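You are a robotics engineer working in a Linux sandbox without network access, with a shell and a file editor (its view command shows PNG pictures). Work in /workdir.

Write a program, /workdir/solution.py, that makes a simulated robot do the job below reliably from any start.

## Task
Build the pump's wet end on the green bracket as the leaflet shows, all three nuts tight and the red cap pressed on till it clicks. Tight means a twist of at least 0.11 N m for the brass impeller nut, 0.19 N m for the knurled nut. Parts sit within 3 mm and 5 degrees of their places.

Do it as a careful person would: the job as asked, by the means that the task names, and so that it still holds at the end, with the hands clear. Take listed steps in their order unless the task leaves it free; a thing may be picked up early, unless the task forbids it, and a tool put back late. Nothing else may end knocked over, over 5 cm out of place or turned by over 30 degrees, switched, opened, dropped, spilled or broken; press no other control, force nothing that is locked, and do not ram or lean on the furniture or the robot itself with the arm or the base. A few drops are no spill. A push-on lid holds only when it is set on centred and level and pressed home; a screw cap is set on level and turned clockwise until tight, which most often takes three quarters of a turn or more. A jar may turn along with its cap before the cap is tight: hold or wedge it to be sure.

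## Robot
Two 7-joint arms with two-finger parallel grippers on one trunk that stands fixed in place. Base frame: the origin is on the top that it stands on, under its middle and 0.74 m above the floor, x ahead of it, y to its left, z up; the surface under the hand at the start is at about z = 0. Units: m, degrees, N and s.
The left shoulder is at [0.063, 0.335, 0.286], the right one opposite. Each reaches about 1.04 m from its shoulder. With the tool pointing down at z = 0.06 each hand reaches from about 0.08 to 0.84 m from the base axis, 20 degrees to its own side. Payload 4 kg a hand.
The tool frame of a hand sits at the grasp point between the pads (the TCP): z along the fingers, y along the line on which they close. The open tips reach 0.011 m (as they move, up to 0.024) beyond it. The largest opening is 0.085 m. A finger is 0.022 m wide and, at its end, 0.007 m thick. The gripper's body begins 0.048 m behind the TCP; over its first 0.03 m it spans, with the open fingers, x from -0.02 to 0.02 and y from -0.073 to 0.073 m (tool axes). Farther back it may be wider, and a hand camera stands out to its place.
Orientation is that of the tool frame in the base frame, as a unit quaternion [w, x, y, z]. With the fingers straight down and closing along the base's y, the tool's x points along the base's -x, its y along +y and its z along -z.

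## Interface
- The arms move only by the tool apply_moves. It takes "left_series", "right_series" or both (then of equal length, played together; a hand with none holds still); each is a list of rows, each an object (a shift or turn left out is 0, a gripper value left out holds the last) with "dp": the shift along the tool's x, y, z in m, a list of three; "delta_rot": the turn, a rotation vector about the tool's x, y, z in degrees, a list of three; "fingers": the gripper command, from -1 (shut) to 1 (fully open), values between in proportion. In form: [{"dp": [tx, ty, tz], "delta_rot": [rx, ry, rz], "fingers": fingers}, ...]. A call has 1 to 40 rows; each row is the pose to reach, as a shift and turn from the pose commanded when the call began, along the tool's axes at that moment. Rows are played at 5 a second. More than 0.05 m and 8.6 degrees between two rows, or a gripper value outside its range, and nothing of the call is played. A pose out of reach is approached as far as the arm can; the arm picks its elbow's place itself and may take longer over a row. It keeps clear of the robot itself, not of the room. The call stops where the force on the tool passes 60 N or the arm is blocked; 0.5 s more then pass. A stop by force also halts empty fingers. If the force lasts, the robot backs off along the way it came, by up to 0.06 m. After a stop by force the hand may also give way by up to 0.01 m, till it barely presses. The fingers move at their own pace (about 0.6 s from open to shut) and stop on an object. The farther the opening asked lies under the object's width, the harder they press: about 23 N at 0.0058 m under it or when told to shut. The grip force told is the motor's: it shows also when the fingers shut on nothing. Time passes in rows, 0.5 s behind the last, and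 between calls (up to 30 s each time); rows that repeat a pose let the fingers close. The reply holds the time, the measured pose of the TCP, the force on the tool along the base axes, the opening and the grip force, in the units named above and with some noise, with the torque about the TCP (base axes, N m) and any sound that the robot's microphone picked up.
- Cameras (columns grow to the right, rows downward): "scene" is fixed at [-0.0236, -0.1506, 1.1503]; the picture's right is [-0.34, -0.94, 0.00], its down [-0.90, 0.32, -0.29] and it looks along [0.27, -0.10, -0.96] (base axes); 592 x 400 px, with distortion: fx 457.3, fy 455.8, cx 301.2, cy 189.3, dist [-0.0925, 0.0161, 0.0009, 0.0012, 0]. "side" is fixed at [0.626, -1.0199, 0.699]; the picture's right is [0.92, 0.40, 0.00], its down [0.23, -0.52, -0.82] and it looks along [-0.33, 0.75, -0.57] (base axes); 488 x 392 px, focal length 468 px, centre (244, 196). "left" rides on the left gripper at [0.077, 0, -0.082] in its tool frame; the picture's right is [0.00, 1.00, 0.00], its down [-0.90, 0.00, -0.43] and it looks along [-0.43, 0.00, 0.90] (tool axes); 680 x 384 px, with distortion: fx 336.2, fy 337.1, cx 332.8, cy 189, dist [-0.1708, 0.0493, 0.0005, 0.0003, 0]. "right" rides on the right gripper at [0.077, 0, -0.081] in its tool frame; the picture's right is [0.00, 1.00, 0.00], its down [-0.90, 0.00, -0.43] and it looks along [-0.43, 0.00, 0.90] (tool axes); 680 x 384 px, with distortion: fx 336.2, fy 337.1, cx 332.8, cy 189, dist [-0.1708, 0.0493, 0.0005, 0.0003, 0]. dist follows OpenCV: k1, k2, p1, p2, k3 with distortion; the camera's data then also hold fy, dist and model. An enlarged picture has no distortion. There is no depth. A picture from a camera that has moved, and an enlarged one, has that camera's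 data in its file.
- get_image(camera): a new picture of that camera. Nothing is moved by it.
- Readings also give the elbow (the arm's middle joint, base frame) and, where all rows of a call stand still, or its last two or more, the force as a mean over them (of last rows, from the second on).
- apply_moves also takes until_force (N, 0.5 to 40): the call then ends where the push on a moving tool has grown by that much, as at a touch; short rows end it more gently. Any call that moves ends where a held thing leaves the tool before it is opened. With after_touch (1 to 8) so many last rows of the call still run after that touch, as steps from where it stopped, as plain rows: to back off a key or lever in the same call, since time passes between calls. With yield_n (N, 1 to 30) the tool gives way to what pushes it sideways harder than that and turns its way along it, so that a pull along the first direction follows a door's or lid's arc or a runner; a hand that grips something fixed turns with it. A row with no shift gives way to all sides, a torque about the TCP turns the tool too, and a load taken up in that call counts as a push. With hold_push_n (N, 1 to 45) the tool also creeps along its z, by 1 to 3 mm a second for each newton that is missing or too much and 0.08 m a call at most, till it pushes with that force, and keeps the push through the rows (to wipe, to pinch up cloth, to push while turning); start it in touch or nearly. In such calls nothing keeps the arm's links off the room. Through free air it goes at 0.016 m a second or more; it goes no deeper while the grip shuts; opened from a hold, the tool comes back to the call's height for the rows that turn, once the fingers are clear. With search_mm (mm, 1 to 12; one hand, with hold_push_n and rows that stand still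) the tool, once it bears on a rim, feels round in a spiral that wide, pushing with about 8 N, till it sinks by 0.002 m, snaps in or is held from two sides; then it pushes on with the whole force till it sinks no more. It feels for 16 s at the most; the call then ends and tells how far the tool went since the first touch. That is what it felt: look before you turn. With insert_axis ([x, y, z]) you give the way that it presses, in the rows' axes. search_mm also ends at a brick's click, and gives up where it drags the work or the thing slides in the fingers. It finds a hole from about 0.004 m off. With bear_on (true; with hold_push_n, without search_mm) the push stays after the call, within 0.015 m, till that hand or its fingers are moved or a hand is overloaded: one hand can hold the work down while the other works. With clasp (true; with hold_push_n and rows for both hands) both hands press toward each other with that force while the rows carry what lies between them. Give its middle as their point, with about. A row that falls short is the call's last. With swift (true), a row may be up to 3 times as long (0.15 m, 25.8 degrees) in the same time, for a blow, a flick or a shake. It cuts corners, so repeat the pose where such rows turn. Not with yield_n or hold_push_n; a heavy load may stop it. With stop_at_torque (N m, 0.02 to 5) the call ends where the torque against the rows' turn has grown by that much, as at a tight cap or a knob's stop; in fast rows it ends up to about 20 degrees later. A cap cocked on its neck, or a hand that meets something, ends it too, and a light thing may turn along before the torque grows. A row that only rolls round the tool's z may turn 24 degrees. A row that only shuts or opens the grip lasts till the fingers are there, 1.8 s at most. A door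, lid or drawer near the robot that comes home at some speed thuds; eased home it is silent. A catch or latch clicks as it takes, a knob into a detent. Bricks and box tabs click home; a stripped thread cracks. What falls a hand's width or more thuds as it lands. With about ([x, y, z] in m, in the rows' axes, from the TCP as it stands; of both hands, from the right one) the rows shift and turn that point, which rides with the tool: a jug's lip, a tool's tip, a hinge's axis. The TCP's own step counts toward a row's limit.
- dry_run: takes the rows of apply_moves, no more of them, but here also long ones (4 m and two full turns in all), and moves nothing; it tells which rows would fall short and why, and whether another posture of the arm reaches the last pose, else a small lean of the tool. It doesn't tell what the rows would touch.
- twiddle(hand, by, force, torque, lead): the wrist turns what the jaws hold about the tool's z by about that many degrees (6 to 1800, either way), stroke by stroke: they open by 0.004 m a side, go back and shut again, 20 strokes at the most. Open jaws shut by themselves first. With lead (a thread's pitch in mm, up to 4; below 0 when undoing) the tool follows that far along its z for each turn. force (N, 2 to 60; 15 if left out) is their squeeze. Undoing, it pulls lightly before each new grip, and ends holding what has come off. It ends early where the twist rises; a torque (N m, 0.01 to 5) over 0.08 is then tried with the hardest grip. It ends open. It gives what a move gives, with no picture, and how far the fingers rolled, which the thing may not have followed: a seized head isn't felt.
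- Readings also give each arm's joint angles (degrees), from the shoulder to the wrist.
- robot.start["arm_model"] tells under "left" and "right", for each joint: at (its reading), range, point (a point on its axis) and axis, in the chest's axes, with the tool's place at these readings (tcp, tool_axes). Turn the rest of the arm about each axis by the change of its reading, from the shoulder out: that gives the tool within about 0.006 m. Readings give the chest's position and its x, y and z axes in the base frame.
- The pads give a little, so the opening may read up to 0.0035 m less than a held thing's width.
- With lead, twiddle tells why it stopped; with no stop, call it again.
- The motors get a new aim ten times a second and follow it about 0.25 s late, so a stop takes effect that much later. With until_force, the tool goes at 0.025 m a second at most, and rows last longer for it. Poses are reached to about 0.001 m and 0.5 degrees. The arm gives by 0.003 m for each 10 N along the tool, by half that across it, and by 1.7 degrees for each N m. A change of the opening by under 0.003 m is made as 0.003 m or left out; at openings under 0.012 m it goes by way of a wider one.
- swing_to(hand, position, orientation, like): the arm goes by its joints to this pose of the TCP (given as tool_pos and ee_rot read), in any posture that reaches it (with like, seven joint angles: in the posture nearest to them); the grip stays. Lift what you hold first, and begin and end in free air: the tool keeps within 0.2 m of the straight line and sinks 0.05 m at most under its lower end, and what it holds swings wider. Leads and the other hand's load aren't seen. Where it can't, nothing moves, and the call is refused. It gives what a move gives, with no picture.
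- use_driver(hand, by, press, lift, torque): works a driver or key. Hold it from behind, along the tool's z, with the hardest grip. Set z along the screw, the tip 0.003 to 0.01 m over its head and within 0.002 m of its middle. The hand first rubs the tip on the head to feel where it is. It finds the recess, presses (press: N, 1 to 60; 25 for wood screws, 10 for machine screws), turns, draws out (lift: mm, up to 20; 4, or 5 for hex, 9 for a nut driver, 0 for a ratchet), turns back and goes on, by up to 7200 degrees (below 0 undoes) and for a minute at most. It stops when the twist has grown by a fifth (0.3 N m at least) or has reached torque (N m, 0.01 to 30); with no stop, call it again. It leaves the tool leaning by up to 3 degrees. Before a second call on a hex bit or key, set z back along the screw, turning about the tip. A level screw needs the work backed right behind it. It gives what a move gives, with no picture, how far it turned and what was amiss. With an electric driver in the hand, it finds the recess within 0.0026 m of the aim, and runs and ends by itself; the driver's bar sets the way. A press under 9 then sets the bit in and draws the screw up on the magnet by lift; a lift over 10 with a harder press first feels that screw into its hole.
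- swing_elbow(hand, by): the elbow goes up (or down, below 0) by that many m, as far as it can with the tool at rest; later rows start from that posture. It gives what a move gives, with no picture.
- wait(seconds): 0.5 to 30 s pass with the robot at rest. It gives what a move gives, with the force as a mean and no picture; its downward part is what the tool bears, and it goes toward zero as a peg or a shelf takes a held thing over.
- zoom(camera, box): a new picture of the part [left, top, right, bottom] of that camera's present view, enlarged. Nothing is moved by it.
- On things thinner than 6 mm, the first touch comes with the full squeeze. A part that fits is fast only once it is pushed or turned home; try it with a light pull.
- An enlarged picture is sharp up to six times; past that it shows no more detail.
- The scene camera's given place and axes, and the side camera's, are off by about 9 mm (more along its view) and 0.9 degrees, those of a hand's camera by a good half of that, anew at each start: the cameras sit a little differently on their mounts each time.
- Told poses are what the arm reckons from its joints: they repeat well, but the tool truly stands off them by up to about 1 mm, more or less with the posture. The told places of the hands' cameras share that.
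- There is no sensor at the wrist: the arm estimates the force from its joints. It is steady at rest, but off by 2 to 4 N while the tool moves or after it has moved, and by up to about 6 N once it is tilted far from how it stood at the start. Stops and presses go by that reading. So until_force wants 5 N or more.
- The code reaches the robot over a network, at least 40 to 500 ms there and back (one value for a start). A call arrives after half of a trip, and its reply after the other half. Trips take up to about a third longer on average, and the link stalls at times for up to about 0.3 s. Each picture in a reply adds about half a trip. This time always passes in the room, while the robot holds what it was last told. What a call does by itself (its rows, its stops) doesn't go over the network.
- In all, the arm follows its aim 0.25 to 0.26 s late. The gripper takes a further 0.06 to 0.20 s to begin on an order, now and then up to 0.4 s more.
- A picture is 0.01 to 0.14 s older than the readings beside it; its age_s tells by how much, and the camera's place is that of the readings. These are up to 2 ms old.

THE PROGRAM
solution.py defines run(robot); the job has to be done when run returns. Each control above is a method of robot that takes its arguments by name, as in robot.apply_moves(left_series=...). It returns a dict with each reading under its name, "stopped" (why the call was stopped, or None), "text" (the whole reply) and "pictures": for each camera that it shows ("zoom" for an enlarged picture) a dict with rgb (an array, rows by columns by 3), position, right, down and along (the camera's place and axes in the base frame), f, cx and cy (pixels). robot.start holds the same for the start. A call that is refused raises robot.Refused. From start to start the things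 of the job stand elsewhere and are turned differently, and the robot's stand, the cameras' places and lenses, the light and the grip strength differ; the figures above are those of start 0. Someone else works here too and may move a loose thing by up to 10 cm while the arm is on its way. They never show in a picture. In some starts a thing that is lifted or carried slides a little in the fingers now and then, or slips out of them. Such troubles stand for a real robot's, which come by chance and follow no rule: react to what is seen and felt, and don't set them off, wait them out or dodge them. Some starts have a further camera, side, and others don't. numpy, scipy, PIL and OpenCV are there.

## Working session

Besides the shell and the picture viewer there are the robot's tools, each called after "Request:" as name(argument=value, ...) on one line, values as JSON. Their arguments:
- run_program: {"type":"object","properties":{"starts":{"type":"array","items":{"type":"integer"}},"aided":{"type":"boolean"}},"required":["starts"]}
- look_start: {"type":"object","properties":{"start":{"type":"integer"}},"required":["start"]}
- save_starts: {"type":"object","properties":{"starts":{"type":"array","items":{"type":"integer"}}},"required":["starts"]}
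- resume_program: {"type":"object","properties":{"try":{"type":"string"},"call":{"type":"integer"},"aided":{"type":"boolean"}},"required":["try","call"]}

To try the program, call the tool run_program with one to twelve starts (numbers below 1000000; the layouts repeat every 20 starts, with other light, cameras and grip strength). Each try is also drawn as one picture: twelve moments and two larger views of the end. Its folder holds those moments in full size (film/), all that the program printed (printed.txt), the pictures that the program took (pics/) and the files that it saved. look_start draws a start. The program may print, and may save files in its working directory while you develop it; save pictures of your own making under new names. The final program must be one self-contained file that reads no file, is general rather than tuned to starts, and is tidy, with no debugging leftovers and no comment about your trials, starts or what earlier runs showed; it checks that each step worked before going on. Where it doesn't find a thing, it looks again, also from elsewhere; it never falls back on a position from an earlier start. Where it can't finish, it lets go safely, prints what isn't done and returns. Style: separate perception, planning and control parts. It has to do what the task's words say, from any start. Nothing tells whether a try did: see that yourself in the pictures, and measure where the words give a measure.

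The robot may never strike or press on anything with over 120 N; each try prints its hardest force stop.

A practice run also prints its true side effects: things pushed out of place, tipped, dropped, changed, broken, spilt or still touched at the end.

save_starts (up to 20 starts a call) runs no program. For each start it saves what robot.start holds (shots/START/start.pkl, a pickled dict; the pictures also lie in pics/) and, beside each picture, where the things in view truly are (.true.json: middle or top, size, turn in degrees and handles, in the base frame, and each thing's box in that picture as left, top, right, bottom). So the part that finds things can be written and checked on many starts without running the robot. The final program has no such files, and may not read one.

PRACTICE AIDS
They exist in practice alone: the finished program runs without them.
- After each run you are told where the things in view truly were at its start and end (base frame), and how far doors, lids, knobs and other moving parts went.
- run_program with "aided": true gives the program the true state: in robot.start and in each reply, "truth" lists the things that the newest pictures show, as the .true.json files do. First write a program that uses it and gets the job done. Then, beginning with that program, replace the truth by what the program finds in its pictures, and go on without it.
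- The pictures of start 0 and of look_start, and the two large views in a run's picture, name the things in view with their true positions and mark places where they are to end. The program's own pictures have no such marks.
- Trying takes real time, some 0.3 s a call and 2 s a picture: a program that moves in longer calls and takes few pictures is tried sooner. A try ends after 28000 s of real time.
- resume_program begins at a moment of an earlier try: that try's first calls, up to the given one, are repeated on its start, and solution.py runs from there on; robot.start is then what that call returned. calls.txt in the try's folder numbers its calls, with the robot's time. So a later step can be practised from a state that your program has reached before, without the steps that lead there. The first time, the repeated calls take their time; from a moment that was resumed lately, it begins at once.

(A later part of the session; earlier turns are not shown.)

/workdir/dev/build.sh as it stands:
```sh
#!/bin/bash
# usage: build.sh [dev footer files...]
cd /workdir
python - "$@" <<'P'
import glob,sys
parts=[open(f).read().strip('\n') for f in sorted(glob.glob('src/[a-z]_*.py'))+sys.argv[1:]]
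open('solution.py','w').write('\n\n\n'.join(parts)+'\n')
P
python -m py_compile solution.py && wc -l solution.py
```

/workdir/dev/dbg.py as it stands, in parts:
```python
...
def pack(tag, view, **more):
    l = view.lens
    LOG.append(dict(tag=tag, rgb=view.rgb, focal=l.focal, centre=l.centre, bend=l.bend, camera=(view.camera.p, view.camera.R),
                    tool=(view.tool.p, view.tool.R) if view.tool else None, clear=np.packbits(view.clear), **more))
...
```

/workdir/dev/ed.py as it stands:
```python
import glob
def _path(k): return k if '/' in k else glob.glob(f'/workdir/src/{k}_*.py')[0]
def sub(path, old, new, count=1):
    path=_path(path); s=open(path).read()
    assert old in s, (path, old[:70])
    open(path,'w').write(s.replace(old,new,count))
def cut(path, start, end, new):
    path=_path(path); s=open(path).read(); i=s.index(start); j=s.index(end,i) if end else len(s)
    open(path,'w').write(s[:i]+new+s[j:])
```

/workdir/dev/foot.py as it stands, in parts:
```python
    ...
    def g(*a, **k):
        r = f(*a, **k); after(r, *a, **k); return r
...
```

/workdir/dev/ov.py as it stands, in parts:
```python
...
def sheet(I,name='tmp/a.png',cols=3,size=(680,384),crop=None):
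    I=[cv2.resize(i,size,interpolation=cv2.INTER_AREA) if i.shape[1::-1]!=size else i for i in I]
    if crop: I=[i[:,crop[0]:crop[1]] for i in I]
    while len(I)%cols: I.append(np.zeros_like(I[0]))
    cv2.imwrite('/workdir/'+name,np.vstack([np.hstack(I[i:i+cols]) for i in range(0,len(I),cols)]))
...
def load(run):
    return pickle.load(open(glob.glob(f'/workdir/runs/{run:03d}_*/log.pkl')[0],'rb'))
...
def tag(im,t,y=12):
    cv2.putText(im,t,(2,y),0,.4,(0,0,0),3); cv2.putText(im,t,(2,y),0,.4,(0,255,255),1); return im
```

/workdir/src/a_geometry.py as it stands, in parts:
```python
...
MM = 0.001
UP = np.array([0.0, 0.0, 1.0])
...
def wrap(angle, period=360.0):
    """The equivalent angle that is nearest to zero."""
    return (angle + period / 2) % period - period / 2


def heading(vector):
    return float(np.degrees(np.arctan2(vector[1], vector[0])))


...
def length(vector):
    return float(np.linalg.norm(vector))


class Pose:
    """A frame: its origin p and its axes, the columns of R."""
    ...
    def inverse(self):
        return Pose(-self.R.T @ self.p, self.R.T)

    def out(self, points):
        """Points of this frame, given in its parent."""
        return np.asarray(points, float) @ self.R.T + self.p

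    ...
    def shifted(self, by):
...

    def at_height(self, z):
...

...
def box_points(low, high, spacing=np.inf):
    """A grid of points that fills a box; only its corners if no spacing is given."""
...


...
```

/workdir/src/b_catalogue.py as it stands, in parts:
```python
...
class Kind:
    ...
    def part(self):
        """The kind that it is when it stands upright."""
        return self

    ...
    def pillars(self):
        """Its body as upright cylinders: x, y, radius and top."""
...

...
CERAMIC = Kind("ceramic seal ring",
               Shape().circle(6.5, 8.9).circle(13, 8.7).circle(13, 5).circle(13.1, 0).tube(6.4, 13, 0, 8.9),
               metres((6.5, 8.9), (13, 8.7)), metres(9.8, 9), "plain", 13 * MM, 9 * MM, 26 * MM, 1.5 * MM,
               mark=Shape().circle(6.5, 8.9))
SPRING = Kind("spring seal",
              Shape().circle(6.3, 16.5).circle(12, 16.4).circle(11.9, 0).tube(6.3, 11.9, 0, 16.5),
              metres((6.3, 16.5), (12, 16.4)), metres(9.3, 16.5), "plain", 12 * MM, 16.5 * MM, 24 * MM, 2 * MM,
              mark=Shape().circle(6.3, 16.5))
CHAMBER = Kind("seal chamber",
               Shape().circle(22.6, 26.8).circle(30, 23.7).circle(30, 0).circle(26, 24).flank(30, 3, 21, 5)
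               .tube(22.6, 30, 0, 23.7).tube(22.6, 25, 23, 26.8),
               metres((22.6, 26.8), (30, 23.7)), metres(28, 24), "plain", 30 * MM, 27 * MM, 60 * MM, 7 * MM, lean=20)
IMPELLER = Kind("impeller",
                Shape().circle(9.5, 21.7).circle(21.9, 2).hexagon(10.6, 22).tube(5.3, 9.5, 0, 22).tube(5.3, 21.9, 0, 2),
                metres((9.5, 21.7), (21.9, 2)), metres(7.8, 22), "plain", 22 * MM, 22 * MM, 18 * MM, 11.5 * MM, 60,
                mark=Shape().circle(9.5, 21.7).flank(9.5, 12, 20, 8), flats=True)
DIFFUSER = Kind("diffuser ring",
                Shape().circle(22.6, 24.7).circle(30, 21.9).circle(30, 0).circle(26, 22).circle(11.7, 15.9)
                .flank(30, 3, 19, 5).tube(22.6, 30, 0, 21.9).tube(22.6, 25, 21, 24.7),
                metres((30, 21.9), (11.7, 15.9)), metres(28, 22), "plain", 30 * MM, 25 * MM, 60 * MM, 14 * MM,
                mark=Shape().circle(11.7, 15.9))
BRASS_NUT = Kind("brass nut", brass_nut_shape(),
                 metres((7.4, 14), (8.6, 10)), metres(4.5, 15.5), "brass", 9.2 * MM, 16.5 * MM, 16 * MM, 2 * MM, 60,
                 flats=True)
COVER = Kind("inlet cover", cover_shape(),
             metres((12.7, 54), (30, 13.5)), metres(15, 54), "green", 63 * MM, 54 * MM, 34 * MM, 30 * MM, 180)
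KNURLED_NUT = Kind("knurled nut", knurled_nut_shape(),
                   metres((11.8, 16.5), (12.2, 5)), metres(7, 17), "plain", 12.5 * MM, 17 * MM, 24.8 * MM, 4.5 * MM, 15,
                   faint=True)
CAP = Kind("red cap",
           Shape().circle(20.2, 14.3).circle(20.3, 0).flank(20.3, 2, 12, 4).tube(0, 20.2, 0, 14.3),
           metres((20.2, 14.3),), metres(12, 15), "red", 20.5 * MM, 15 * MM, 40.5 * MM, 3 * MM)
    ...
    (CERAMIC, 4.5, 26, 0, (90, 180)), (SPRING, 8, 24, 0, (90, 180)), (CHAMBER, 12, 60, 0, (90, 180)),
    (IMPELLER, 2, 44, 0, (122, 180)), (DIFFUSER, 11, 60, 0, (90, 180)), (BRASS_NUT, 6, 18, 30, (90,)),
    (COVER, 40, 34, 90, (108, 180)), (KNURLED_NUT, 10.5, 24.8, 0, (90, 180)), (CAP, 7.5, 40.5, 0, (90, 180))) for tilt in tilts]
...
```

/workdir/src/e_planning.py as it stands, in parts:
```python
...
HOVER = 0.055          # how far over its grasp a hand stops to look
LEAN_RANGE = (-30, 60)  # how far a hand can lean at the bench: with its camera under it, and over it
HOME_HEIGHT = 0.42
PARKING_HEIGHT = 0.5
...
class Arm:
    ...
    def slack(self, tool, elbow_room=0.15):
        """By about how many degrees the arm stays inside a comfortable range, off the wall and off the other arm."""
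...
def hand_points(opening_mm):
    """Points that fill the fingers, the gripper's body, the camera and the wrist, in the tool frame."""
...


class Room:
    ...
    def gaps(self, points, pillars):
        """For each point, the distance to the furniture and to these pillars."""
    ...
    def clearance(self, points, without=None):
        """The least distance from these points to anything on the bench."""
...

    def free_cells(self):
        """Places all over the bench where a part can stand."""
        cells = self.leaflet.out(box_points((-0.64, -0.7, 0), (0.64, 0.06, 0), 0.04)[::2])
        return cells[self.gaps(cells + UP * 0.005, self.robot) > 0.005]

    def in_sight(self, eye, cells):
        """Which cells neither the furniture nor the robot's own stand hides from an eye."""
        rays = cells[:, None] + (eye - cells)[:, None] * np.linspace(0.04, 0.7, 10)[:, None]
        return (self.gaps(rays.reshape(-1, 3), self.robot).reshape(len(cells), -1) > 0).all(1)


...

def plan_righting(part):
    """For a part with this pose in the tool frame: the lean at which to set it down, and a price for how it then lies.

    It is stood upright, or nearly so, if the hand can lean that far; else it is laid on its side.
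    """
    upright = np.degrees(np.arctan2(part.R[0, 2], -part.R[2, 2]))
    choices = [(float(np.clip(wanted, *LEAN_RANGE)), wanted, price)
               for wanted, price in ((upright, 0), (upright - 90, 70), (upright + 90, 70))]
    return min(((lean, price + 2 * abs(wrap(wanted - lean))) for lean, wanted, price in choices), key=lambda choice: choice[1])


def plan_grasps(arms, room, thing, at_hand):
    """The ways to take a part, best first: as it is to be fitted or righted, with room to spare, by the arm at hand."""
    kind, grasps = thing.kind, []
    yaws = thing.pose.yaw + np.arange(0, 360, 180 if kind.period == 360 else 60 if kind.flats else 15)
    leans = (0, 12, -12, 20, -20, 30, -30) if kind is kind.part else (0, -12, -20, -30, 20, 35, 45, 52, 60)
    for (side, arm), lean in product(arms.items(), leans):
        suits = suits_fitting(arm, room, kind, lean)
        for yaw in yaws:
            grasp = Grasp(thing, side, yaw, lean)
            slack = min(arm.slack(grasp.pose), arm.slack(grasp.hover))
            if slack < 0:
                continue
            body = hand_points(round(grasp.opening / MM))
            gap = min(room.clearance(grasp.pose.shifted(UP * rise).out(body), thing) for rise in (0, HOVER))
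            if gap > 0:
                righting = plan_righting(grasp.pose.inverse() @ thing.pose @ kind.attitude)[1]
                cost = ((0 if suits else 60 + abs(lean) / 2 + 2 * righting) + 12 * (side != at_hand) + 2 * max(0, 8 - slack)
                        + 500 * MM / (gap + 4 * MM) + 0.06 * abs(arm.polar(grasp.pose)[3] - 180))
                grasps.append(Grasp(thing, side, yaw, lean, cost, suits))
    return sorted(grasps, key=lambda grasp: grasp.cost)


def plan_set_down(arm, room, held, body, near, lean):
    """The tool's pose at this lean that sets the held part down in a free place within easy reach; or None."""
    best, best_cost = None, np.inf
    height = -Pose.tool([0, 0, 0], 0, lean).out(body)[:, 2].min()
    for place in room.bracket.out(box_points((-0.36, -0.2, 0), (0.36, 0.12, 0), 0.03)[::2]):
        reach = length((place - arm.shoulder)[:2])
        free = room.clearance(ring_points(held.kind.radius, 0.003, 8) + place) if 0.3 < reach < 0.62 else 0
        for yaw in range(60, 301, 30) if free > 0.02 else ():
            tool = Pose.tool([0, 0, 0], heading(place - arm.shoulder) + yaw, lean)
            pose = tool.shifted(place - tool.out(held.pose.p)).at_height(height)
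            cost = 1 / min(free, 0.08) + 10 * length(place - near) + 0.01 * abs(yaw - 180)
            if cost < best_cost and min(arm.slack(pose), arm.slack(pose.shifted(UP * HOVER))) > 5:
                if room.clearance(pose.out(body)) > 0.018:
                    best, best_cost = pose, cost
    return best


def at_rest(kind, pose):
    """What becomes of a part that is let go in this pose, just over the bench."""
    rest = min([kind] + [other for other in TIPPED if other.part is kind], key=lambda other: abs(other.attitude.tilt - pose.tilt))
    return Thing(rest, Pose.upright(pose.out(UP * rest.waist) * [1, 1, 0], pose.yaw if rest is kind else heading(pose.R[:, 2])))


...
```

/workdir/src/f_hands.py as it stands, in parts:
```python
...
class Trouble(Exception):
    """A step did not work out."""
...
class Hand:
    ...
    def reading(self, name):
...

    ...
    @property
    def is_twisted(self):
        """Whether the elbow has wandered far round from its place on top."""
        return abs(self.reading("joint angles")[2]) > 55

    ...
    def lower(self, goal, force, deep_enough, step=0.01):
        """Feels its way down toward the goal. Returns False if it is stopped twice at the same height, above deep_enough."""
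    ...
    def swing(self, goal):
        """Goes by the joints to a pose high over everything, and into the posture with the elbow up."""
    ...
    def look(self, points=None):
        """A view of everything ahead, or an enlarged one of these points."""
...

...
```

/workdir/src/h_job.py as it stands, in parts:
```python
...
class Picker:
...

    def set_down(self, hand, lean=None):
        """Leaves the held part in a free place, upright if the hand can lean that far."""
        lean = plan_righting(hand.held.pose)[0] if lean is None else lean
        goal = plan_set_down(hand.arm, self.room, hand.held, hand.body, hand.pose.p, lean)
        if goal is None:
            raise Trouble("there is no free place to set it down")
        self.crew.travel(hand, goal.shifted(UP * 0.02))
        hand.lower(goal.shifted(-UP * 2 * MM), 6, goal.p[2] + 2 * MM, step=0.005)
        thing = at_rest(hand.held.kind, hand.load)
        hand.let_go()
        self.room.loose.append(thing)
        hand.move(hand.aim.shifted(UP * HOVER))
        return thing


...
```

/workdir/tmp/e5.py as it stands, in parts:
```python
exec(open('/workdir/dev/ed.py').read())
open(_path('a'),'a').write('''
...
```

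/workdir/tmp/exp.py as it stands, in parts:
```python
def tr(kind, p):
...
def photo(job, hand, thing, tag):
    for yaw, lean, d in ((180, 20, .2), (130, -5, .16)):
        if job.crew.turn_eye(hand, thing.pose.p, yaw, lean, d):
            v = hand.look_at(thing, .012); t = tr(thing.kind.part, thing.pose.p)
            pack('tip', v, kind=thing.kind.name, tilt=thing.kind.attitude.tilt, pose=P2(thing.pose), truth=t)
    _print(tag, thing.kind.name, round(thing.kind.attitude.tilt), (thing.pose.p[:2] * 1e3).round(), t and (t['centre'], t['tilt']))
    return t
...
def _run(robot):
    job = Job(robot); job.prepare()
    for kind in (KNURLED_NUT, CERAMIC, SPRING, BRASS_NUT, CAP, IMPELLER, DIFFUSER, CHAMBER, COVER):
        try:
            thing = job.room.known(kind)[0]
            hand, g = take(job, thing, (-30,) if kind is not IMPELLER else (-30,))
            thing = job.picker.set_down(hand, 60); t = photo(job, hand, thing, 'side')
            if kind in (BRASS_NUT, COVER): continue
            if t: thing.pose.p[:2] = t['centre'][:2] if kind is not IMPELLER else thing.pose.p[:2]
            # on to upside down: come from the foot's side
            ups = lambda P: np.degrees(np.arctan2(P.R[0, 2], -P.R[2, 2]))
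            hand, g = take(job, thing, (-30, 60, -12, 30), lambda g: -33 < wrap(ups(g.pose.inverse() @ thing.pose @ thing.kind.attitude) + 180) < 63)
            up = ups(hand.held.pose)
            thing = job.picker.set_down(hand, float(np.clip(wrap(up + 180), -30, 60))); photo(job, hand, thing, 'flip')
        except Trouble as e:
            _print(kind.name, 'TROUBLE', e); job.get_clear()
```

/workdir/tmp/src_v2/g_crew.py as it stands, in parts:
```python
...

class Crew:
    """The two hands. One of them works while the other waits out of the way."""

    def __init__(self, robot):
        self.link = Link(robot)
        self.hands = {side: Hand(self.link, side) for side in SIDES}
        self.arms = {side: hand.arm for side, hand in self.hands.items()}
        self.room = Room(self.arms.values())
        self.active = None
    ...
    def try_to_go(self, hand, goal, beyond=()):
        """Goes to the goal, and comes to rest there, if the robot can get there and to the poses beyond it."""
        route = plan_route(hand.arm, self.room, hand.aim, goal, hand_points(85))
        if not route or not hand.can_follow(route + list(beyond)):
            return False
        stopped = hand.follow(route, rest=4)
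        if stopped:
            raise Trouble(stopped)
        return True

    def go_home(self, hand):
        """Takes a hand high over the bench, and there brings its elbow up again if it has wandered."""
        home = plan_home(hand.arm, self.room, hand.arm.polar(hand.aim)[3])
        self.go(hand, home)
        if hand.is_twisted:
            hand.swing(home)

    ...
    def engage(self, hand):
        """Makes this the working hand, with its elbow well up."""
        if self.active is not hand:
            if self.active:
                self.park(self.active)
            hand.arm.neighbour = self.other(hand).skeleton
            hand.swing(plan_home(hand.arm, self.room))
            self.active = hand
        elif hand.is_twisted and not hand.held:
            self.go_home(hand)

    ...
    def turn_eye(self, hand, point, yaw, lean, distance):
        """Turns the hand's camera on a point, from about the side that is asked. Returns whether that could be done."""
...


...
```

View /workdir/tmp/a.png

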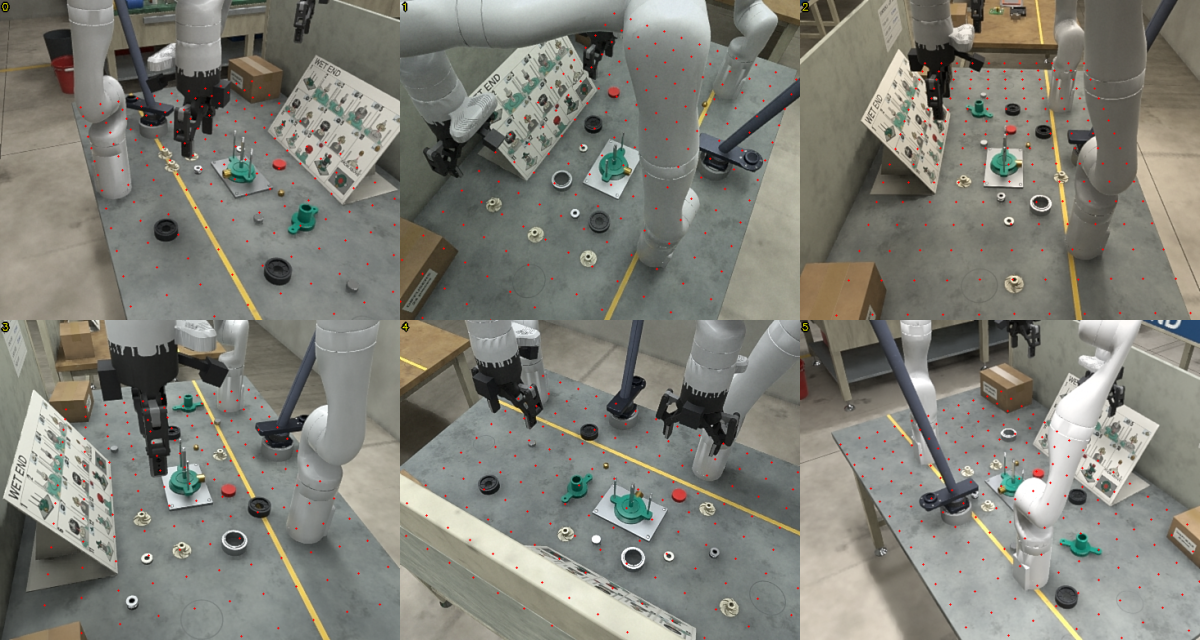

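```bash
cd /workdir && cat > tmp/e.py <<'E'
exec(open('/workdir/dev/ed.py').read())
cut('e','    def free_cells(self):','    def in_sight(','''    def free_cells(self, margin=0.0):
        """Places all over the bench, up to a margin from its edges, where a part can stand."""
        cells = self.leaflet.out(box_points((margin - 0.64, margin - 0.7, 0), (0.64 - margin, 0.06, 0), 0.04)[::2])
        return cells[self.gaps(cells + UP * 0.005, self.robot) > 0.005]

''')
cut('e','def plan_righting(part):','def plan_grasps(','''def plan_righting(part):
    """For a part with this pose in the tool frame: the leans at which to set it down, best first, each with a price.

    It is stood upright, or nearly so, if the hand can lean that far; else it is laid on its side.
    """
    upright, choices = np.degrees(np.arctan2(part.R[0, 2], -part.R[2, 2])), []
    for (wanted, price), most in product(((upright, 0), (wrap(upright - 90), 70), (wrap(upright + 90), 70)), LEANS_OVER):
        lean = float(np.clip(wanted, LEAN_UNDER, most))
        choices.append((price + 2 * abs(wanted - lean), lean))
    return sorted(set(choices))


''')
sub('e','LEAN_RANGE = (-30, 60)  # how far a hand can lean at the bench: with its camera under it, and over it\n','LEAN_UNDER = -30       # how far a hand can lean at the bench with its camera under it\nLEANS_OVER = (60, 48, 35)  # and with its camera over it, as far as there is room\n')
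sub('e','@ kind.attitude)[1]','@ kind.attitude)[0][0]')
cut('e','def plan_set_down(','def at_rest(','''def plan_set_downs(arm, room, held, body, near, lean):
    """Poses of the tool at this lean that set the held part down in a free place within easy reach, best first."""
    height = -Pose.tool([0, 0, 0], 0, lean).out(body)[:, 2].min()
    cells = room.free_cells(0.1)
    free = room.gaps(cells + UP * 3 * MM, room.pillars()) - held.kind.radius
    costs = 1 / np.clip(free, 0.01, 0.08) + 25 * np.linalg.norm(cells - near, axis=1)
    for i in np.argsort(costs):
        span = (cells[i] - arm.shoulder)[:2]
        for yaw in sorted(range(45, 316, 15), key=lambda yaw: abs(yaw - 180)) if free[i] > 0.025 and 0.3 < length(span) < 0.66 else ():
            tool = Pose.tool([0, 0, 0], heading(span) + yaw, lean)
            pose = tool.shifted(cells[i] - tool.out(held.pose.p)).at_height(height)
            if min(arm.slack(pose), arm.slack(pose.shifted(UP * HOVER))) > 5 and room.clearance(pose.out(body)) > 0.018:
                yield pose
                break


''')
cut('h','    def set_down(self, hand, lean=None):','        hand.lower(goal.shifted(-UP * 2 * MM), 6','''    def set_down(self, hand, leans=None):
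        """Leaves the held part in a free place, upright if the hand can lean that far."""
        leans = leans or [lean for _, lean in plan_righting(hand.held.pose)]
        goals = (goal for lean in leans for goal in islice(plan_set_downs(hand.arm, self.room, hand.held, hand.body, hand.pose.p, lean), 6))
        goal = next((goal for goal in goals if self.crew.try_to_go(hand, goal.shifted(UP * 0.02), [goal])), None)
        if goal is None:
            raise Trouble("there is no free place to set it down")
''')
sub('g','hand.aim, goal, hand_points(85))','hand.aim, goal, hand.body if hand.held else hand_points(85))')
sub('/workdir/tmp/exp.py','set_down(hand, 60)','set_down(hand, [60, 48])')
sub('/workdir/tmp/exp.py','float(np.clip(wrap(up + 180), -30, 60))','[float(np.clip(wrap(up + 180), -30, m)) for m in (60, 48)]')
E
python tmp/e.py && dev/build.sh dev/dbg.py dev/foot.py tmp/exp.py
```

```text
2200 solution.py
```

Request:
run_program(starts=[42], aided=true)

```text
start 42: the program ran to its end; ended at 522 s after 276 calls; force stops 0; side effects: none; picture: runs/024_start42/film.png
truly, at the start (base frame, m): ceramic seal ring middle [0.25, 0.269, 0.005], turned 149.0 degrees; spring seal middle [0.275, 0.184, 0.008], turned -57.0 degrees; steel seal chamber middle [0.163, 0.213, 0.014], turned 46.0 degrees; impeller middle [0.392, 0.12, 0.011], turned -76.0 degrees; impeller middle [0.092, 0.087, 0.011], turned -62.0 degrees; impeller middle [0.235, 0.448, 0.011], turned 100.0 degrees; diffuser ring middle [0.134, -0.138, 0.013], turned -46.0 degrees; diffuser ring middle [0.247, -0.279, 0.013], turned 88.0 degrees; inlet cover middle [0.376, -0.258, 0.027], turned -32.0 degrees; brass impeller nut middle [0.191, -0.064, 0.008], turned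 176.0 degrees; knurled nut middle [0.343, -0.061, 0.009], turned -71.0 degrees; knurled nut middle [0.369, -0.38, 0.009], turned -41.0 degrees; red dust cap middle [0.252, -0.148, 0.008], turned 70.0 degrees; leaflet middle [0.574, -0.03, 0.133], turned -88.0 degrees
truly, at the end (base frame, m): ceramic seal ring middle [0.385, 0.304, 0.005], turned 9.0 degrees; spring seal middle [0.349, 0.222, 0.008], turned -32.0 degrees; steel seal chamber middle [0.289, 0.208, 0.03], turned -111.0 degrees; impeller middle [0.246, 0.272, 0.014], turned 147.0 degrees; impeller middle [0.092, 0.087, 0.011], turned -62.0 degrees; impeller middle [0.235, 0.448, 0.011], turned 100.0 degrees; diffuser ring middle [0.134, -0.138, 0.013], turned -46.0 degrees; diffuser ring middle [0.305, -0.492, 0.03], turned 25.0 degrees; inlet cover middle [0.374, -0.258, 0.027], turned 28.0 degrees; brass impeller nut middle [-0.02, -0.145, 0.008], turned -24.0 degrees; knurled nut middle [0.372, -0.131, 0.009], turned 55.0 degrees; knurled nut middle [0.369, -0.38, 0.009], turned -41.0 degrees; red dust cap middle [0.425, -0.582, 0.021], turned 162.0 degrees; leaflet middle [0.574, -0.03, 0.133], turned -88.0 degrees; shaft seal carton middle [0.59, -0.47, 0.045], turned -97.0 degrees
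side knurled nut 90 [ 372. -129.] ([0.375, -0.13, 0.012], 90)
flip knurled nut 180 [ 369. -136.] ([0.372, -0.131, 0.009], 180)
ceramic seal ring TROUBLE there is no free place to set it down
spring seal TROUBLE there is no free place to set it down
side brass nut 90 [  13. -154.] ([-0.02, -0.145, 0.008], 90)
side red cap 90 [ 425. -582.] ([0.425, -0.582, 0.021], 90)
red cap TROUBLE no grasp
side impeller 122 [232. 295.] ([0.246, 0.272, 0.014], 133)
impeller TROUBLE no grasp
side diffuser ring 90 [401. -46.] ([0.392, -0.04, 0.03], 90)
diffuser ring TROUBLE there is no free place to set it down
side seal chamber 90 [283. 214.] ([0.289, 0.208, 0.03], 90)
seal chamber TROUBLE no grasp
inlet cover TROUBLE there is no free place to set it down
real 309 cpu 55
```

```bash
cd /workdir && grep -v "recognise\|  cal\|scan" runs/024_start42/trace.txt | sed -n '/took/,$p' | cut -c1-190 | sed "s/ F=\[[^]]*\]//" | head -70; cat > tmp/t.py <<'E'
exec(open('/workdir/dev/ov.py').read())
L=[e for e in load(24) if e['tag']=='tip']
I=[tag(cv2.resize(e['rgb'][:,130:550,::-1],(280,256)),e['kind']+str(round(e['tilt']))) for e in L]
sheet(I,cols=6,size=(260,238))
E
python tmp/t.py
```

```text
  took -30 True 0.0237
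  #53 dry left hand would fall short: row 19, 20, 21, 22 (row 19: the arm would meet the robot's body; short by 0.018 m and 6.0 degrees; another posture of the arm reaches the last pose)
  #55 t=93.7 apply l n=19  p=[380.4, -112.1, 43.9] yaw=63.4 w=23.7 q=[-3, 73, -58, 97, 14, 27, 80] 
  #56 t=95.7 apply l n=6 {'until_force': 6} p=[380.2, -112.2, 24.0] yaw=63.5 w=23.7 q=[-3, 75, -57, 97, 16, 26, 81] 
  #57 t=97.6 apply l n=2  p=[380.2, -112.2, 24.0] yaw=63.5 w=33.3 q=[-3, 75, -57, 97, 16, 26, 81] 
  #58 t=98.8 apply l n=2  p=[379.9, -111.9, 77.6] yaw=63.5 w=33.3 q=[-4, 69, -60, 98, 13, 29, 78] 
  #59 t=101.9 apply l n=10  p=[288.0, 26.4, 419.8] yaw=64.5 w=33.3 q=[11, 16, -59, 74, 14, 97, 48] 
  #60 t=105.4 swing l n=0  p=[288.9, 26.5, 420.2] yaw=64.5 w=33.3 q=[51, 9, -2, 75, 0, 96, 62] 
  #62 t=109.2 apply l n=14  p=[345.1, -92.2, 106.5] yaw=124.2 w=33.3 q=[62, 30, 8, 112, -14, 18, 13] 
  #65 t=113.0 apply l n=12  p=[373.5, -115.6, 79.5] yaw=74.3 w=33.3 q=[56, 47, -2, 79, 6, 57, 45] 
  #68 t=116.0 apply l n=8  p=[373.0, -134.3, 85.2] yaw=63.5 w=37.1 q=[70, 61, 5, 55, 18, 84, 45] 
  #69 t=117.4 apply l n=3  p=[372.6, -134.0, 60.7] yaw=63.6 w=37.1 q=[70, 63, 5, 56, 18, 82, 44] 
  #70 t=119.5 apply l n=5 {'until_force': 8} p=[373.0, -133.9, 30.1] yaw=63.6 w=37.1 q=[70, 65, 5, 56, 18, 80, 43] 
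  #71 t=120.9 apply l n=2  p=[373.0, -133.9, 30.1] yaw=63.6 w=24.8 q=[70, 65, 5, 56, 18, 80, 43] 
  #72 t=122.0 apply l n=2  p=[372.9, -133.6, 85.3] yaw=63.6 w=24.8 q=[70, 61, 6, 55, 18, 84, 45] 
  took -30 True 0.0248
  #74 t=129.5 apply l n=16  p=[375.9, -120.8, 44.2] yaw=63.3 w=24.8 q=[3, 67, -47, 97, -13, 27, 102] 
  #75 t=131.5 apply l n=6 {'until_force': 6} p=[376.3, -120.9, 24.1] yaw=63.3 w=24.8 q=[3, 69, -47, 97, -12, 25, 103] 
  #76 t=133.4 apply l n=2  p=[376.3, -120.9, 24.0] yaw=63.3 w=33.9 q=[3, 69, -47, 97, -12, 25, 103] 
  #77 t=134.6 apply l n=2  p=[376.7, -120.8, 77.0] yaw=63.3 w=33.9 q=[2, 63, -48, 97, -13, 29, 99] 
  #79 t=138.4 apply l n=14  p=[341.7, -99.0, 106.6] yaw=123.5 w=33.9 q=[73, 32, 22, 112, -36, 21, 33] 
  #82 t=142.2 apply l n=12  p=[369.9, -122.7, 79.6] yaw=73.6 w=33.9 q=[67, 48, 17, 79, -10, 58, 57] 
  #85 t=148.5 apply l n=24  p=[264.9, 263.6, 82.5] yaw=-126.6 w=38.1 q=[26, 38, 52, 135, -48, 62, 12] 
  #86 t=150.2 apply l n=5  p=[253.8, 273.1, 82.6] yaw=-120.3 w=38.1 q=[22, 38, 53, 138, -50, 62, 14] 
  #88 t=152.0 apply l n=3  p=[254.2, 273.4, 57.2] yaw=-120.3 w=38.1 q=[19, 42, 49, 139, -55, 60, 19] 
  #89 t=154.2 apply l n=4 {'until_force': 8} p=[254.2, 273.1, 27.3] yaw=-120.3 w=38.1 q=[16, 48, 45, 139, -61, 57, 25] 
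  #90 t=155.7 apply l n=2  p=[254.2, 273.1, 27.3] yaw=-120.3 w=26.4 q=[16, 48, 45, 139, -61, 57, 25] 
  #91 t=156.9 apply l n=2  p=[253.8, 272.9, 82.3] yaw=-120.1 w=26.4 q=[22, 38, 53, 138, -50, 62, 14] 
  took -30 True 0.0264
  #92 dry left hand would fall short: row 23, 24, 25, 26, 27, 28, 29, 30, 31 (row 23: the arm would meet the robot's body; short by 0.035 m and 5.0 degrees; another posture of the arm reache
  #93 dry left hand would fall short: row 23, 24, 25, 26, 27, 28 (row 23: the arm would meet the robot's body; short by 0.035 m and 6.0 degrees; another posture of the arm reaches the last p
  #94 dry left hand would fall short: row 24, 26, 27, 28, 29 (row 24: the arm would meet the robot's body; short by 0.009 m and 2.0 degrees; another posture of the arm reaches the last pose)
  #95 dry left hand would fall short: row 24, 26 (row 24: the arm would meet the robot's body; short by 0.01 m and 2.0 degrees; another posture of the arm reaches the last pose)
  #96 dry left hand would fall short: row 24, 25, 26, 27, 28, 29 (row 24: the arm would meet the robot's body; short by 0.019 m and 3.0 degrees; another posture of the arm reaches the last p
  #97 dry left hand would fall short: row 23 (row 23: the arm would meet the robot's body; short by 0.039 m and 6.0 degrees; another posture of the arm reaches the last pose)
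  #98 dry left hand would fall short: row 25, 26, 27, 28, 29 (row 25: the arm would meet the robot's body; short by 0.029 m and 4.0 degrees; another posture of the arm reaches the last pose)
  #99 t=163.7 apply l n=3  p=[253.7, 273.7, 200.4] yaw=-119.9 w=26.4 q=[37, 16, 65, 130, -30, 74, -14] 
  #101 t=169.6 apply l n=24  p=[385.9, 298.5, 47.7] yaw=100.5 w=26.4 q=[48, 44, 30, 117, 7, 41, 51] 
  #102 t=171.5 apply l n=6 {'until_force': 6} p=[386.1, 299.0, 27.2] yaw=100.6 w=26.4 q=[48, 47, 30, 117, 5, 38, 52] 
  #103 t=173.3 apply l n=2  p=[386.1, 299.1, 27.1] yaw=100.6 w=35.5 q=[48, 47, 30, 117, 5, 38, 52] 
  #104 t=174.4 apply l n=2  p=[385.5, 299.5, 81.4] yaw=100.4 w=35.5 q=[50, 39, 32, 116, 8, 46, 52] 
  #106 t=180.9 apply l n=27  p=[278.7, 189.3, 82.4] yaw=-120.2 w=35.5 q=[37, 38, 50, 135, -58, 63, 0] 
  #108 t=182.7 apply l n=3  p=[278.8, 188.0, 56.9] yaw=-120.2 w=35.5 q=[35, 43, 48, 136, -64, 62, 6] 
  #109 t=184.8 apply l n=5 {'until_force': 8} p=[278.7, 187.6, 26.8] yaw=-120.2 w=35.5 q=[33, 48, 44, 136, -69, 61, 12] 
  #110 t=186.2 apply l n=2  p=[278.7, 187.5, 26.6] yaw=-120.2 w=24.0 q=[33, 48, 44, 136, -70, 61, 12] 
  #111 t=187.4 apply l n=2  p=[278.7, 187.7, 81.8] yaw=-120.2 w=24.0 q=[38, 38, 51, 135, -59, 64, 1] 
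  took -30 True 0.024
  #112 dry left hand would fall short: row 19, 20, 21, 22, 23, 24, 25, 26, 27 (row 19: the arm would meet the robot's body; short by 0.035 m and 7.0 degrees; another posture of the arm reach
  #113 dry left hand would fall short: row 19, 20, 21, 22, 23, 24, 25 (row 19: the arm would meet the robot's body; short by 0.035 m and 7.0 degrees; another posture of the arm reaches the l
  #114 dry left hand would fall short: row 29, 32, 33, 34, 35, 36 (row 29: the arm would meet the robot's body; short by 0.012 m and 1.0 degrees; another posture of the arm reaches the last 
  #115 dry left hand would fall short: row 21, 23 (row 21: the arm would meet the robot's body; short by 0.029 m and 6.0 degrees; another posture of the arm reaches the last pose)
  #116 dry left hand would fall short: row 21, 22, 23, 24, 25, 26 (row 21: the arm would meet the robot's body; short by 0.021 m and 4.0 degrees; another posture of the arm reaches the last 
  #117 dry left hand would fall short: row 18 (row 18: the arm would meet the robot's body; short by 0.011 m and 2.0 degrees; another posture of the arm reaches the last pose)
  #118 dry left hand would fall short: row 22, 23, 24, 25, 26, 27, 28, 29, 30 (row 22: the arm would meet the robot's body; short by 0.021 m and 5.0 degrees; another posture of the arm reach
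  #119 dry left hand would fall short: row 23, 24, 25, 26, 27, 28, 29, 30, 31, 32, 33 (row 23: the arm would meet the robot's body; short by 0.028 m and 5.0 degrees; another posture of the a
  #120 t=192.8 apply l n=3  p=[278.5, 187.5, 199.8] yaw=-120.1 w=24.0 q=[52, 17, 62, 127, -39, 72, -26] 
  #122 t=195.6 apply l n=9  p=[350.2, 227.5, 47.3] yaw=-95.7 w=24.0 q=[26, 46, 51, 134, -73, 66, -1] 
  #123 t=197.6 apply l n=6 {'until_force': 6} p=[350.8, 226.6, 26.8] yaw=-95.6 w=24.0 q=[24, 50, 48, 134, -77, 66, 2] 
  #124 t=198.9 apply l n=2  p=[350.7, 226.5, 25.8] yaw=-95.6 w=32.8 q=[24, 50, 48, 134, -77, 66, 3] 
  #125 t=200.1 apply l n=2  p=[350.3, 226.8, 80.7] yaw=-95.5 w=33.3 q=[28, 40, 54, 133, -67, 67, -8] 
  #127 t=206.8 apply l n=28  p=[196.3, -65.4, 82.9] yaw=145.0 w=28.0 q=[76, 51, 27, 84, -30, 82, -5] 
  #129 t=208.5 apply l n=3  p=[195.8, -66.1, 57.8] yaw=145.0 w=28.0 q=[76, 53, 26, 84, -31, 79, -4] 
  #130 t=210.7 apply l n=5 {'until_force': 8} p=[195.4, -66.4, 27.8] yaw=145.0 w=28.0 q=[76, 56, 26, 85, -32, 76, -3] 
  #131 t=212.2 apply l n=2  p=[195.4, -66.4, 28.0] yaw=145.0 w=16.0 q=[76, 56, 26, 85, -32, 76, -3] 
  #132 t=213.4 apply l n=2  p=[195.7, -66.0, 83.8] yaw=145.1 w=16.0 q=[76, 51, 27, 84, -30, 81, -5] 
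  took -30 True 0.016
  #133 dry left hand would fall short: row 19, 20, 21, 22, 23, 24 (row 19: the arm would meet the robot's body; short by 0.014 m and 7.0 degrees; another posture of the arm reaches the last 
  #134 dry left hand would fall short: row 15 (row 15: the arm would meet the robot's body; short by 0.008 m and 3.0 degrees; another posture of the arm reaches the last pose)
  #136 t=224.7 apply l n=19  p=[-7.9, -152.3, 44.1] yaw=175.2 w=16.0 q=[99, 69, -46, 83, 74, 98, -162] 
  #137 t=226.7 apply l n=6 {'until_force': 6} p=[-7.9, -152.2, 24.5] yaw=175.1 w=16.0 q=[100, 71, -44, 82, 75, 96, -163] 
```

View /workdir/tmp/a.png

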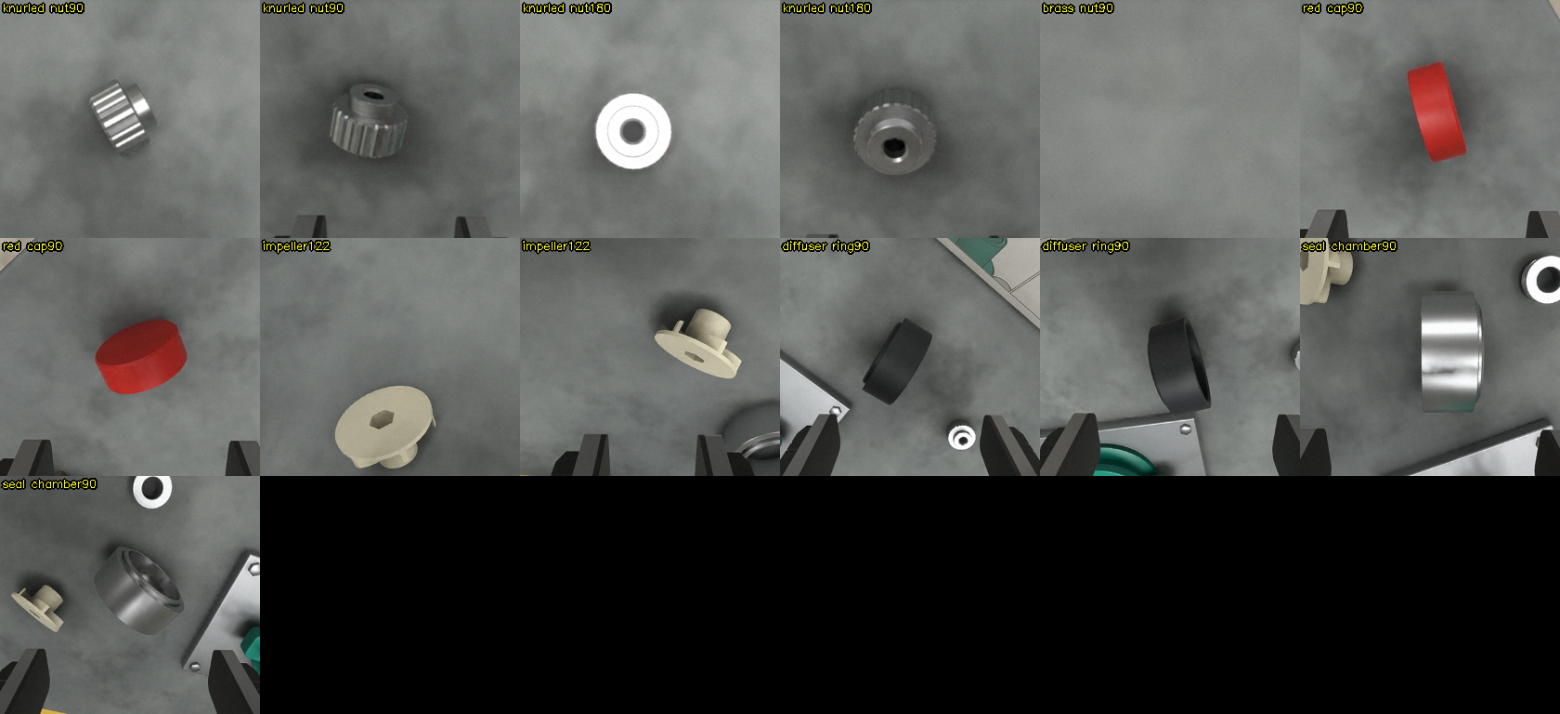

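```bash
cd /workdir && for r in 021_start44 017_start41; do grep -B3 "left the fingers" runs/$r/trace.txt runs/$r/printed.txt 2>/dev/null| cut -c1-230 | sed "s/ q=\[[^]]*\]//" | head -5; done; cat > tmp/e.py <<'E'
exec(open('/workdir/dev/ed.py').read())
sub('e','LEAN_UNDER = -30 ','LEAN_UNDER = -35 ')
sub('e','(60, 48, 35)','(46, 35)')
sub('e','(0, -12, -20, -30, 20, 35, 45, 52, 60)','(0, -12, -20, -28, LEAN_UNDER, 20, *LEANS_OVER)')
cut('h','        leans = leans or','        hand.lower(goal.shifted(-UP * 2 * MM), 6','''        leans, near = leans or [lean for _, lean in plan_righting(hand.held.pose)], hand.pose.p
        if leans[0] > 25:
            self.crew.go_home(hand, 25)
        goals = (goal for lean in leans for goal in islice(plan_set_downs(hand.arm, self.room, hand.held, hand.body, near, lean), 25))
        goal = next((goal for goal in goals if self.crew.try_to_go(hand, goal.shifted(UP * 0.02), [goal])), None)
        if goal is None:
            raise Trouble("there is no free place to set it down")
''')
sub('g','''    def go_home(self, hand):
        """Takes a hand high over the bench, and there brings its elbow up again if it has wandered."""''','''    def go_home(self, hand, most_twist=MOST_TWIST):
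        """Takes a hand high over the bench, and there brings its elbow up again if it has wandered."""''')
sub('g','        if hand.is_twisted:\n            hand.swing(home)','        if hand.twist > most_twist:\n            hand.swing(home)')
sub('g','elif hand.is_twisted and not','elif hand.twist > MOST_TWIST and not')
sub('g','class Crew:','MOST_TWIST = 55\n\n\nclass Crew:')
sub('f','''    def is_twisted(self):
        """Whether the elbow has wandered far round from its place on top."""
        return abs(self.reading("joint angles")[2]) > 55''','''    def twist(self):
        """How far the elbow has wandered round from its place on top."""
        return abs(self.reading("joint angles")[2])''')
sub('b','(IMPELLER, 2, 44, 0, (122, 180))','(IMPELLER, 2, 44, 0, (133, 180))')
X='/workdir/tmp/exp.py'
sub(X,'[60, 48]','[46, 35]'); sub(X,'[float(np.clip(wrap(up + 180), -30, m)) for m in (60, 48)]','[float(np.clip(wrap(up + 180), -35, m)) for m in (46, 35)]')
sub(X,'(-30,) if kind is not IMPELLER else (-30,)','(-35,)')
sub(X,'(-30, 60, -12, 30), lambda g: -33 < wrap(ups(g.pose.inverse() @ thing.pose @ thing.kind.attitude) + 180) < 63','(-35, 46, 0, 20), lambda g: -48 < wrap(ups(g.pose.inverse() @ thing.pose @ thing.kind.attitude) + 180) < 58')
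sub(X,'(KNURLED_NUT, CERAMIC, SPRING, BRASS_NUT, CAP, IMPELLER, DIFFUSER, CHAMBER, COVER)','(CERAMIC, SPRING, BRASS_NUT, KNURLED_NUT, CAP, DIFFUSER, CHAMBER, IMPELLER, COVER)')
sub(X,'''        if job.crew.turn_eye(hand, thing.pose.p, yaw, lean, d):
''','''        if job.crew.turn_eye(hand, thing.pose.p, yaw, lean, d):
            pack('wide', hand.look()); t = tr(thing.kind.part, thing.pose.p)
            if t: thing.pose.p[:2] = t['centre'][:2]
''')
E
python tmp/e.py && dev/build.sh dev/dbg.py dev/foot.py tmp/exp.py
```

```text
runs/021_start44/trace.txt-  recognise [('knurl', 0.56)] [254.0, -195.0] -> knurled nut [254.9, -195.0, 0.1] yaw=12.6 tilt=0.0 s=0.67  | true-est [1.1, 0.0, 0.4] tilt 0
runs/021_start44/trace.txt-  #317 t=606.9 apply l n=2  p=[254.5, -194.2, 31.5] yaw=120.1 F=[0.0, 0.9, 0.0] w=24.9 
runs/021_start44/trace.txt-  #318 t=608.0 apply l n=2  p=[254.6, -194.3, 87.2] yaw=120.1 F=[-0.2, -0.1, -0.2] w=0.0 {'stopped': 'stopped in row 2 (left hand): the held thing left the tool; the command
runs/021_start44/trace.txt:Trouble with the knurled nut: the knurled nut left the fingers.
--
runs/017_start41/trace.txt-  #282 t=422.0 apply l n=2  p=[360.0, 420.9, 31.5] yaw=150.2 F=[0.4, -0.3, 1.0] w=60.1 
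runs/017_start41/trace.txt-  #283 t=423.0 apply l n=2  p=[360.3, 421.1, 87.1] yaw=150.2 F=[-1.0, 0.3, -0.4] w=60.1 
runs/017_start41/trace.txt-  #284 t=425.9 apply l n=19  p=[343.9, 218.8, 220.2] yaw=116.7 F=[0.2, 0.3, -1.1] w=7.6 {'stopped': 'stopped in row 11 (left hand): the held thing left the tool; the comman
runs/017_start41/trace.txt:Trouble with the diffuser ring: the diffuser ring left the fingers.
--
2207 solution.py
```

Request:
run_program(starts=[42,43], aided=true)

```text
start 42: the program ran to its end; ended at 610 s after 331 calls; force stops 0; side effects: none; picture: runs/025_start42/film.png
truly, at the start (base frame, m): ceramic seal ring middle [0.25, 0.269, 0.005], turned 149.0 degrees; spring seal middle [0.275, 0.184, 0.008], turned -57.0 degrees; steel seal chamber middle [0.163, 0.213, 0.014], turned 46.0 degrees; impeller middle [0.392, 0.12, 0.011], turned -76.0 degrees; impeller middle [0.092, 0.087, 0.011], turned -62.0 degrees; impeller middle [0.235, 0.448, 0.011], turned 100.0 degrees; diffuser ring middle [0.134, -0.138, 0.013], turned -46.0 degrees; diffuser ring middle [0.247, -0.279, 0.013], turned 88.0 degrees; inlet cover middle [0.376, -0.258, 0.027], turned -32.0 degrees; brass impeller nut middle [0.191, -0.064, 0.008], turned 176.0 degrees; knurled nut middle [0.343, -0.061, 0.009], turned -71.0 degrees; knurled nut middle [0.369, -0.38, 0.009], turned -41.0 degrees; red dust cap middle [0.252, -0.148, 0.008], turned 70.0 degrees; leaflet middle [0.574, -0.03, 0.133], turned -88.0 degrees
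truly, at the end (base frame, m): ceramic seal ring middle [0.398, 0.025, 0.005], turned 165.0 degrees; spring seal middle [0.38, 0.333, 0.008], turned 33.0 degrees; steel seal chamber middle [0.241, 0.24, 0.029], turned -136.0 degrees; impeller middle [0.004, -0.157, 0.021], turned -97.0 degrees; impeller middle [0.092, 0.087, 0.011], turned -62.0 degrees; impeller middle [0.235, 0.448, 0.011], turned 100.0 degrees; diffuser ring middle [0.134, -0.138, 0.013], turned -46.0 degrees; diffuser ring middle [0.39, -0.577, 0.013], turned 127.0 degrees; inlet cover middle [0.355, -0.229, 0.024], turned 157.0 degrees; brass impeller nut middle [0.387, -0.125, 0.008], turned 48.0 degrees; knurled nut middle [0.336, 0.502, 0.009], turned 75.0 degrees; knurled nut middle [0.369, -0.38, 0.009], turned -41.0 degrees; red dust cap middle [0.262, -0.139, 0.021], turned -37.0 degrees; leaflet middle [0.574, -0.03, 0.133], turned -88.0 degrees; shaft seal carton middle [0.59, -0.47, 0.045], turned -97.0 degrees
side ceramic seal ring 90 [ 398. -102.] ([0.398, -0.102, 0.013], 93)
flip ceramic seal ring 180 [398.  25.] ([0.398, 0.025, 0.005], 180)
side spring seal 90 [ 404. -109.] ([0.404, -0.109, 0.012], 90)
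flip spring seal 180 [380. 333.] ([0.38, 0.333, 0.008], 180)
side brass nut 90 [ 387. -125.] ([0.387, -0.125, 0.008], 90)
knurled nut TROUBLE there is no free place to set it down
side red cap 90 [ 262. -139.] ([0.262, -0.139, 0.021], 90)
red cap TROUBLE no grasp
side diffuser ring 90 [ 380. -590.] ([0.38, -0.59, 0.03], 90)
flip diffuser ring 180 [ 390. -577.] ([0.39, -0.577, 0.013], 180)
side seal chamber 90 [241. 240.] ([0.241, 0.24, 0.029], 90)
seal chamber TROUBLE no grasp
side impeller 133 [   4. -157.] ([0.004, -0.157, 0.021], 90)
impeller TROUBLE no grasp
side inlet cover 108 [ 355. -229.] ([0.355, -0.229, 0.024], 108)
real 318 cpu 23

start 43: the program ran to its end; ended at 539 s after 323 calls; force stops 0; side effects: none; picture: runs/025_start43/film.png
truly, at the start (base frame, m): ceramic seal ring middle [0.456, 0.335, 0.005], turned 121.0 degrees; spring seal middle [0.498, 0.442, 0.008], turned -59.0 degrees; steel seal chamber middle [0.248, 0.34, 0.014], turned 121.0 degrees; impeller middle [0.372, 0.327, 0.011], turned -154.0 degrees; impeller middle [0.182, -0.021, 0.011], turned 35.0 degrees; impeller middle [0.453, 0.204, 0.011], turned 61.0 degrees; diffuser ring middle [0.147, 0.238, 0.013], turned -54.0 degrees; diffuser ring middle [0.31, -0.176, 0.013], turned 176.0 degrees; inlet cover middle [0.217, -0.349, 0.027], turned -174.0 degrees; brass impeller nut middle [0.247, -0.076, 0.008], turned -58.0 degrees; knurled nut middle [0.139, -0.213, 0.009], turned -172.0 degrees; knurled nut middle [0.507, -0.121, 0.009], turned 35.0 degrees; red dust cap middle [0.206, 0.152, 0.008], turned 171.0 degrees; leaflet middle [0.62, 0.151, 0.133], turned -90.0 degrees
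truly, at the end (base frame, m): ceramic seal ring middle [0.406, 0.572, 0.005], turned -140.0 degrees; spring seal middle [0.498, 0.442, 0.008], turned -59.0 degrees; steel seal chamber middle [0.204, 0.717, 0.014], turned 102.0 degrees; impeller middle [0.372, 0.327, 0.011], turned -154.0 degrees; impeller middle [0.182, -0.021, 0.011], turned 35.0 degrees; impeller middle [0.322, -0.149, 0.011], turned 68.0 degrees; diffuser ring middle [0.147, 0.238, 0.013], turned -54.0 degrees; diffuser ring middle [0.513, -0.139, 0.03], turned -128.0 degrees; inlet cover middle [0.197, -0.244, 0.027], turned -104.0 degrees; brass impeller nut middle [0.423, -0.076, 0.008], turned 149.0 degrees; knurled nut middle [0.139, -0.213, 0.009], turned -172.0 degrees; knurled nut middle [0.446, -0.182, 0.009], turned -113.0 degrees; red dust cap middle [0.1, 0.134, 0.008], turned -95.0 degrees
side ceramic seal ring 90 [399. 578.] ([0.399, 0.578, 0.013], 93)
flip ceramic seal ring 180 [406. 572.] ([0.406, 0.572, 0.005], 180)
spring seal TROUBLE no grasp
side brass nut 90 [423. -76.] ([0.423, -0.076, 0.008], 90)
side knurled nut 90 [ 450. -177.] ([0.45, -0.177, 0.012], 90)
flip knurled nut 180 [ 446. -182.] ([0.446, -0.182, 0.009], 180)
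side red cap 90 [100. 134.] ([0.1, 0.134, 0.008], 180)
red cap TROUBLE no grasp
side diffuser ring 90 [ 513. -139.] ([0.513, -0.139, 0.03], 90)
diffuser ring TROUBLE no grasp
side seal chamber 90 [240. 699.] ([0.24, 0.699, 0.03], 90)
seal chamber TROUBLE stopped in row 2 (left hand): the held thing left the tool; the commanded pose is now the measured one
side impeller 133 [ 347. -128.] ([0.347, -0.128, 0.014], 133)
flip impeller 180 [ 322. -149.] ([0.322, -0.149, 0.011], 180)
side inlet cover 108 [ 197. -244.] ([0.197, -0.244, 0.027], 0)
real 274 cpu 12
```

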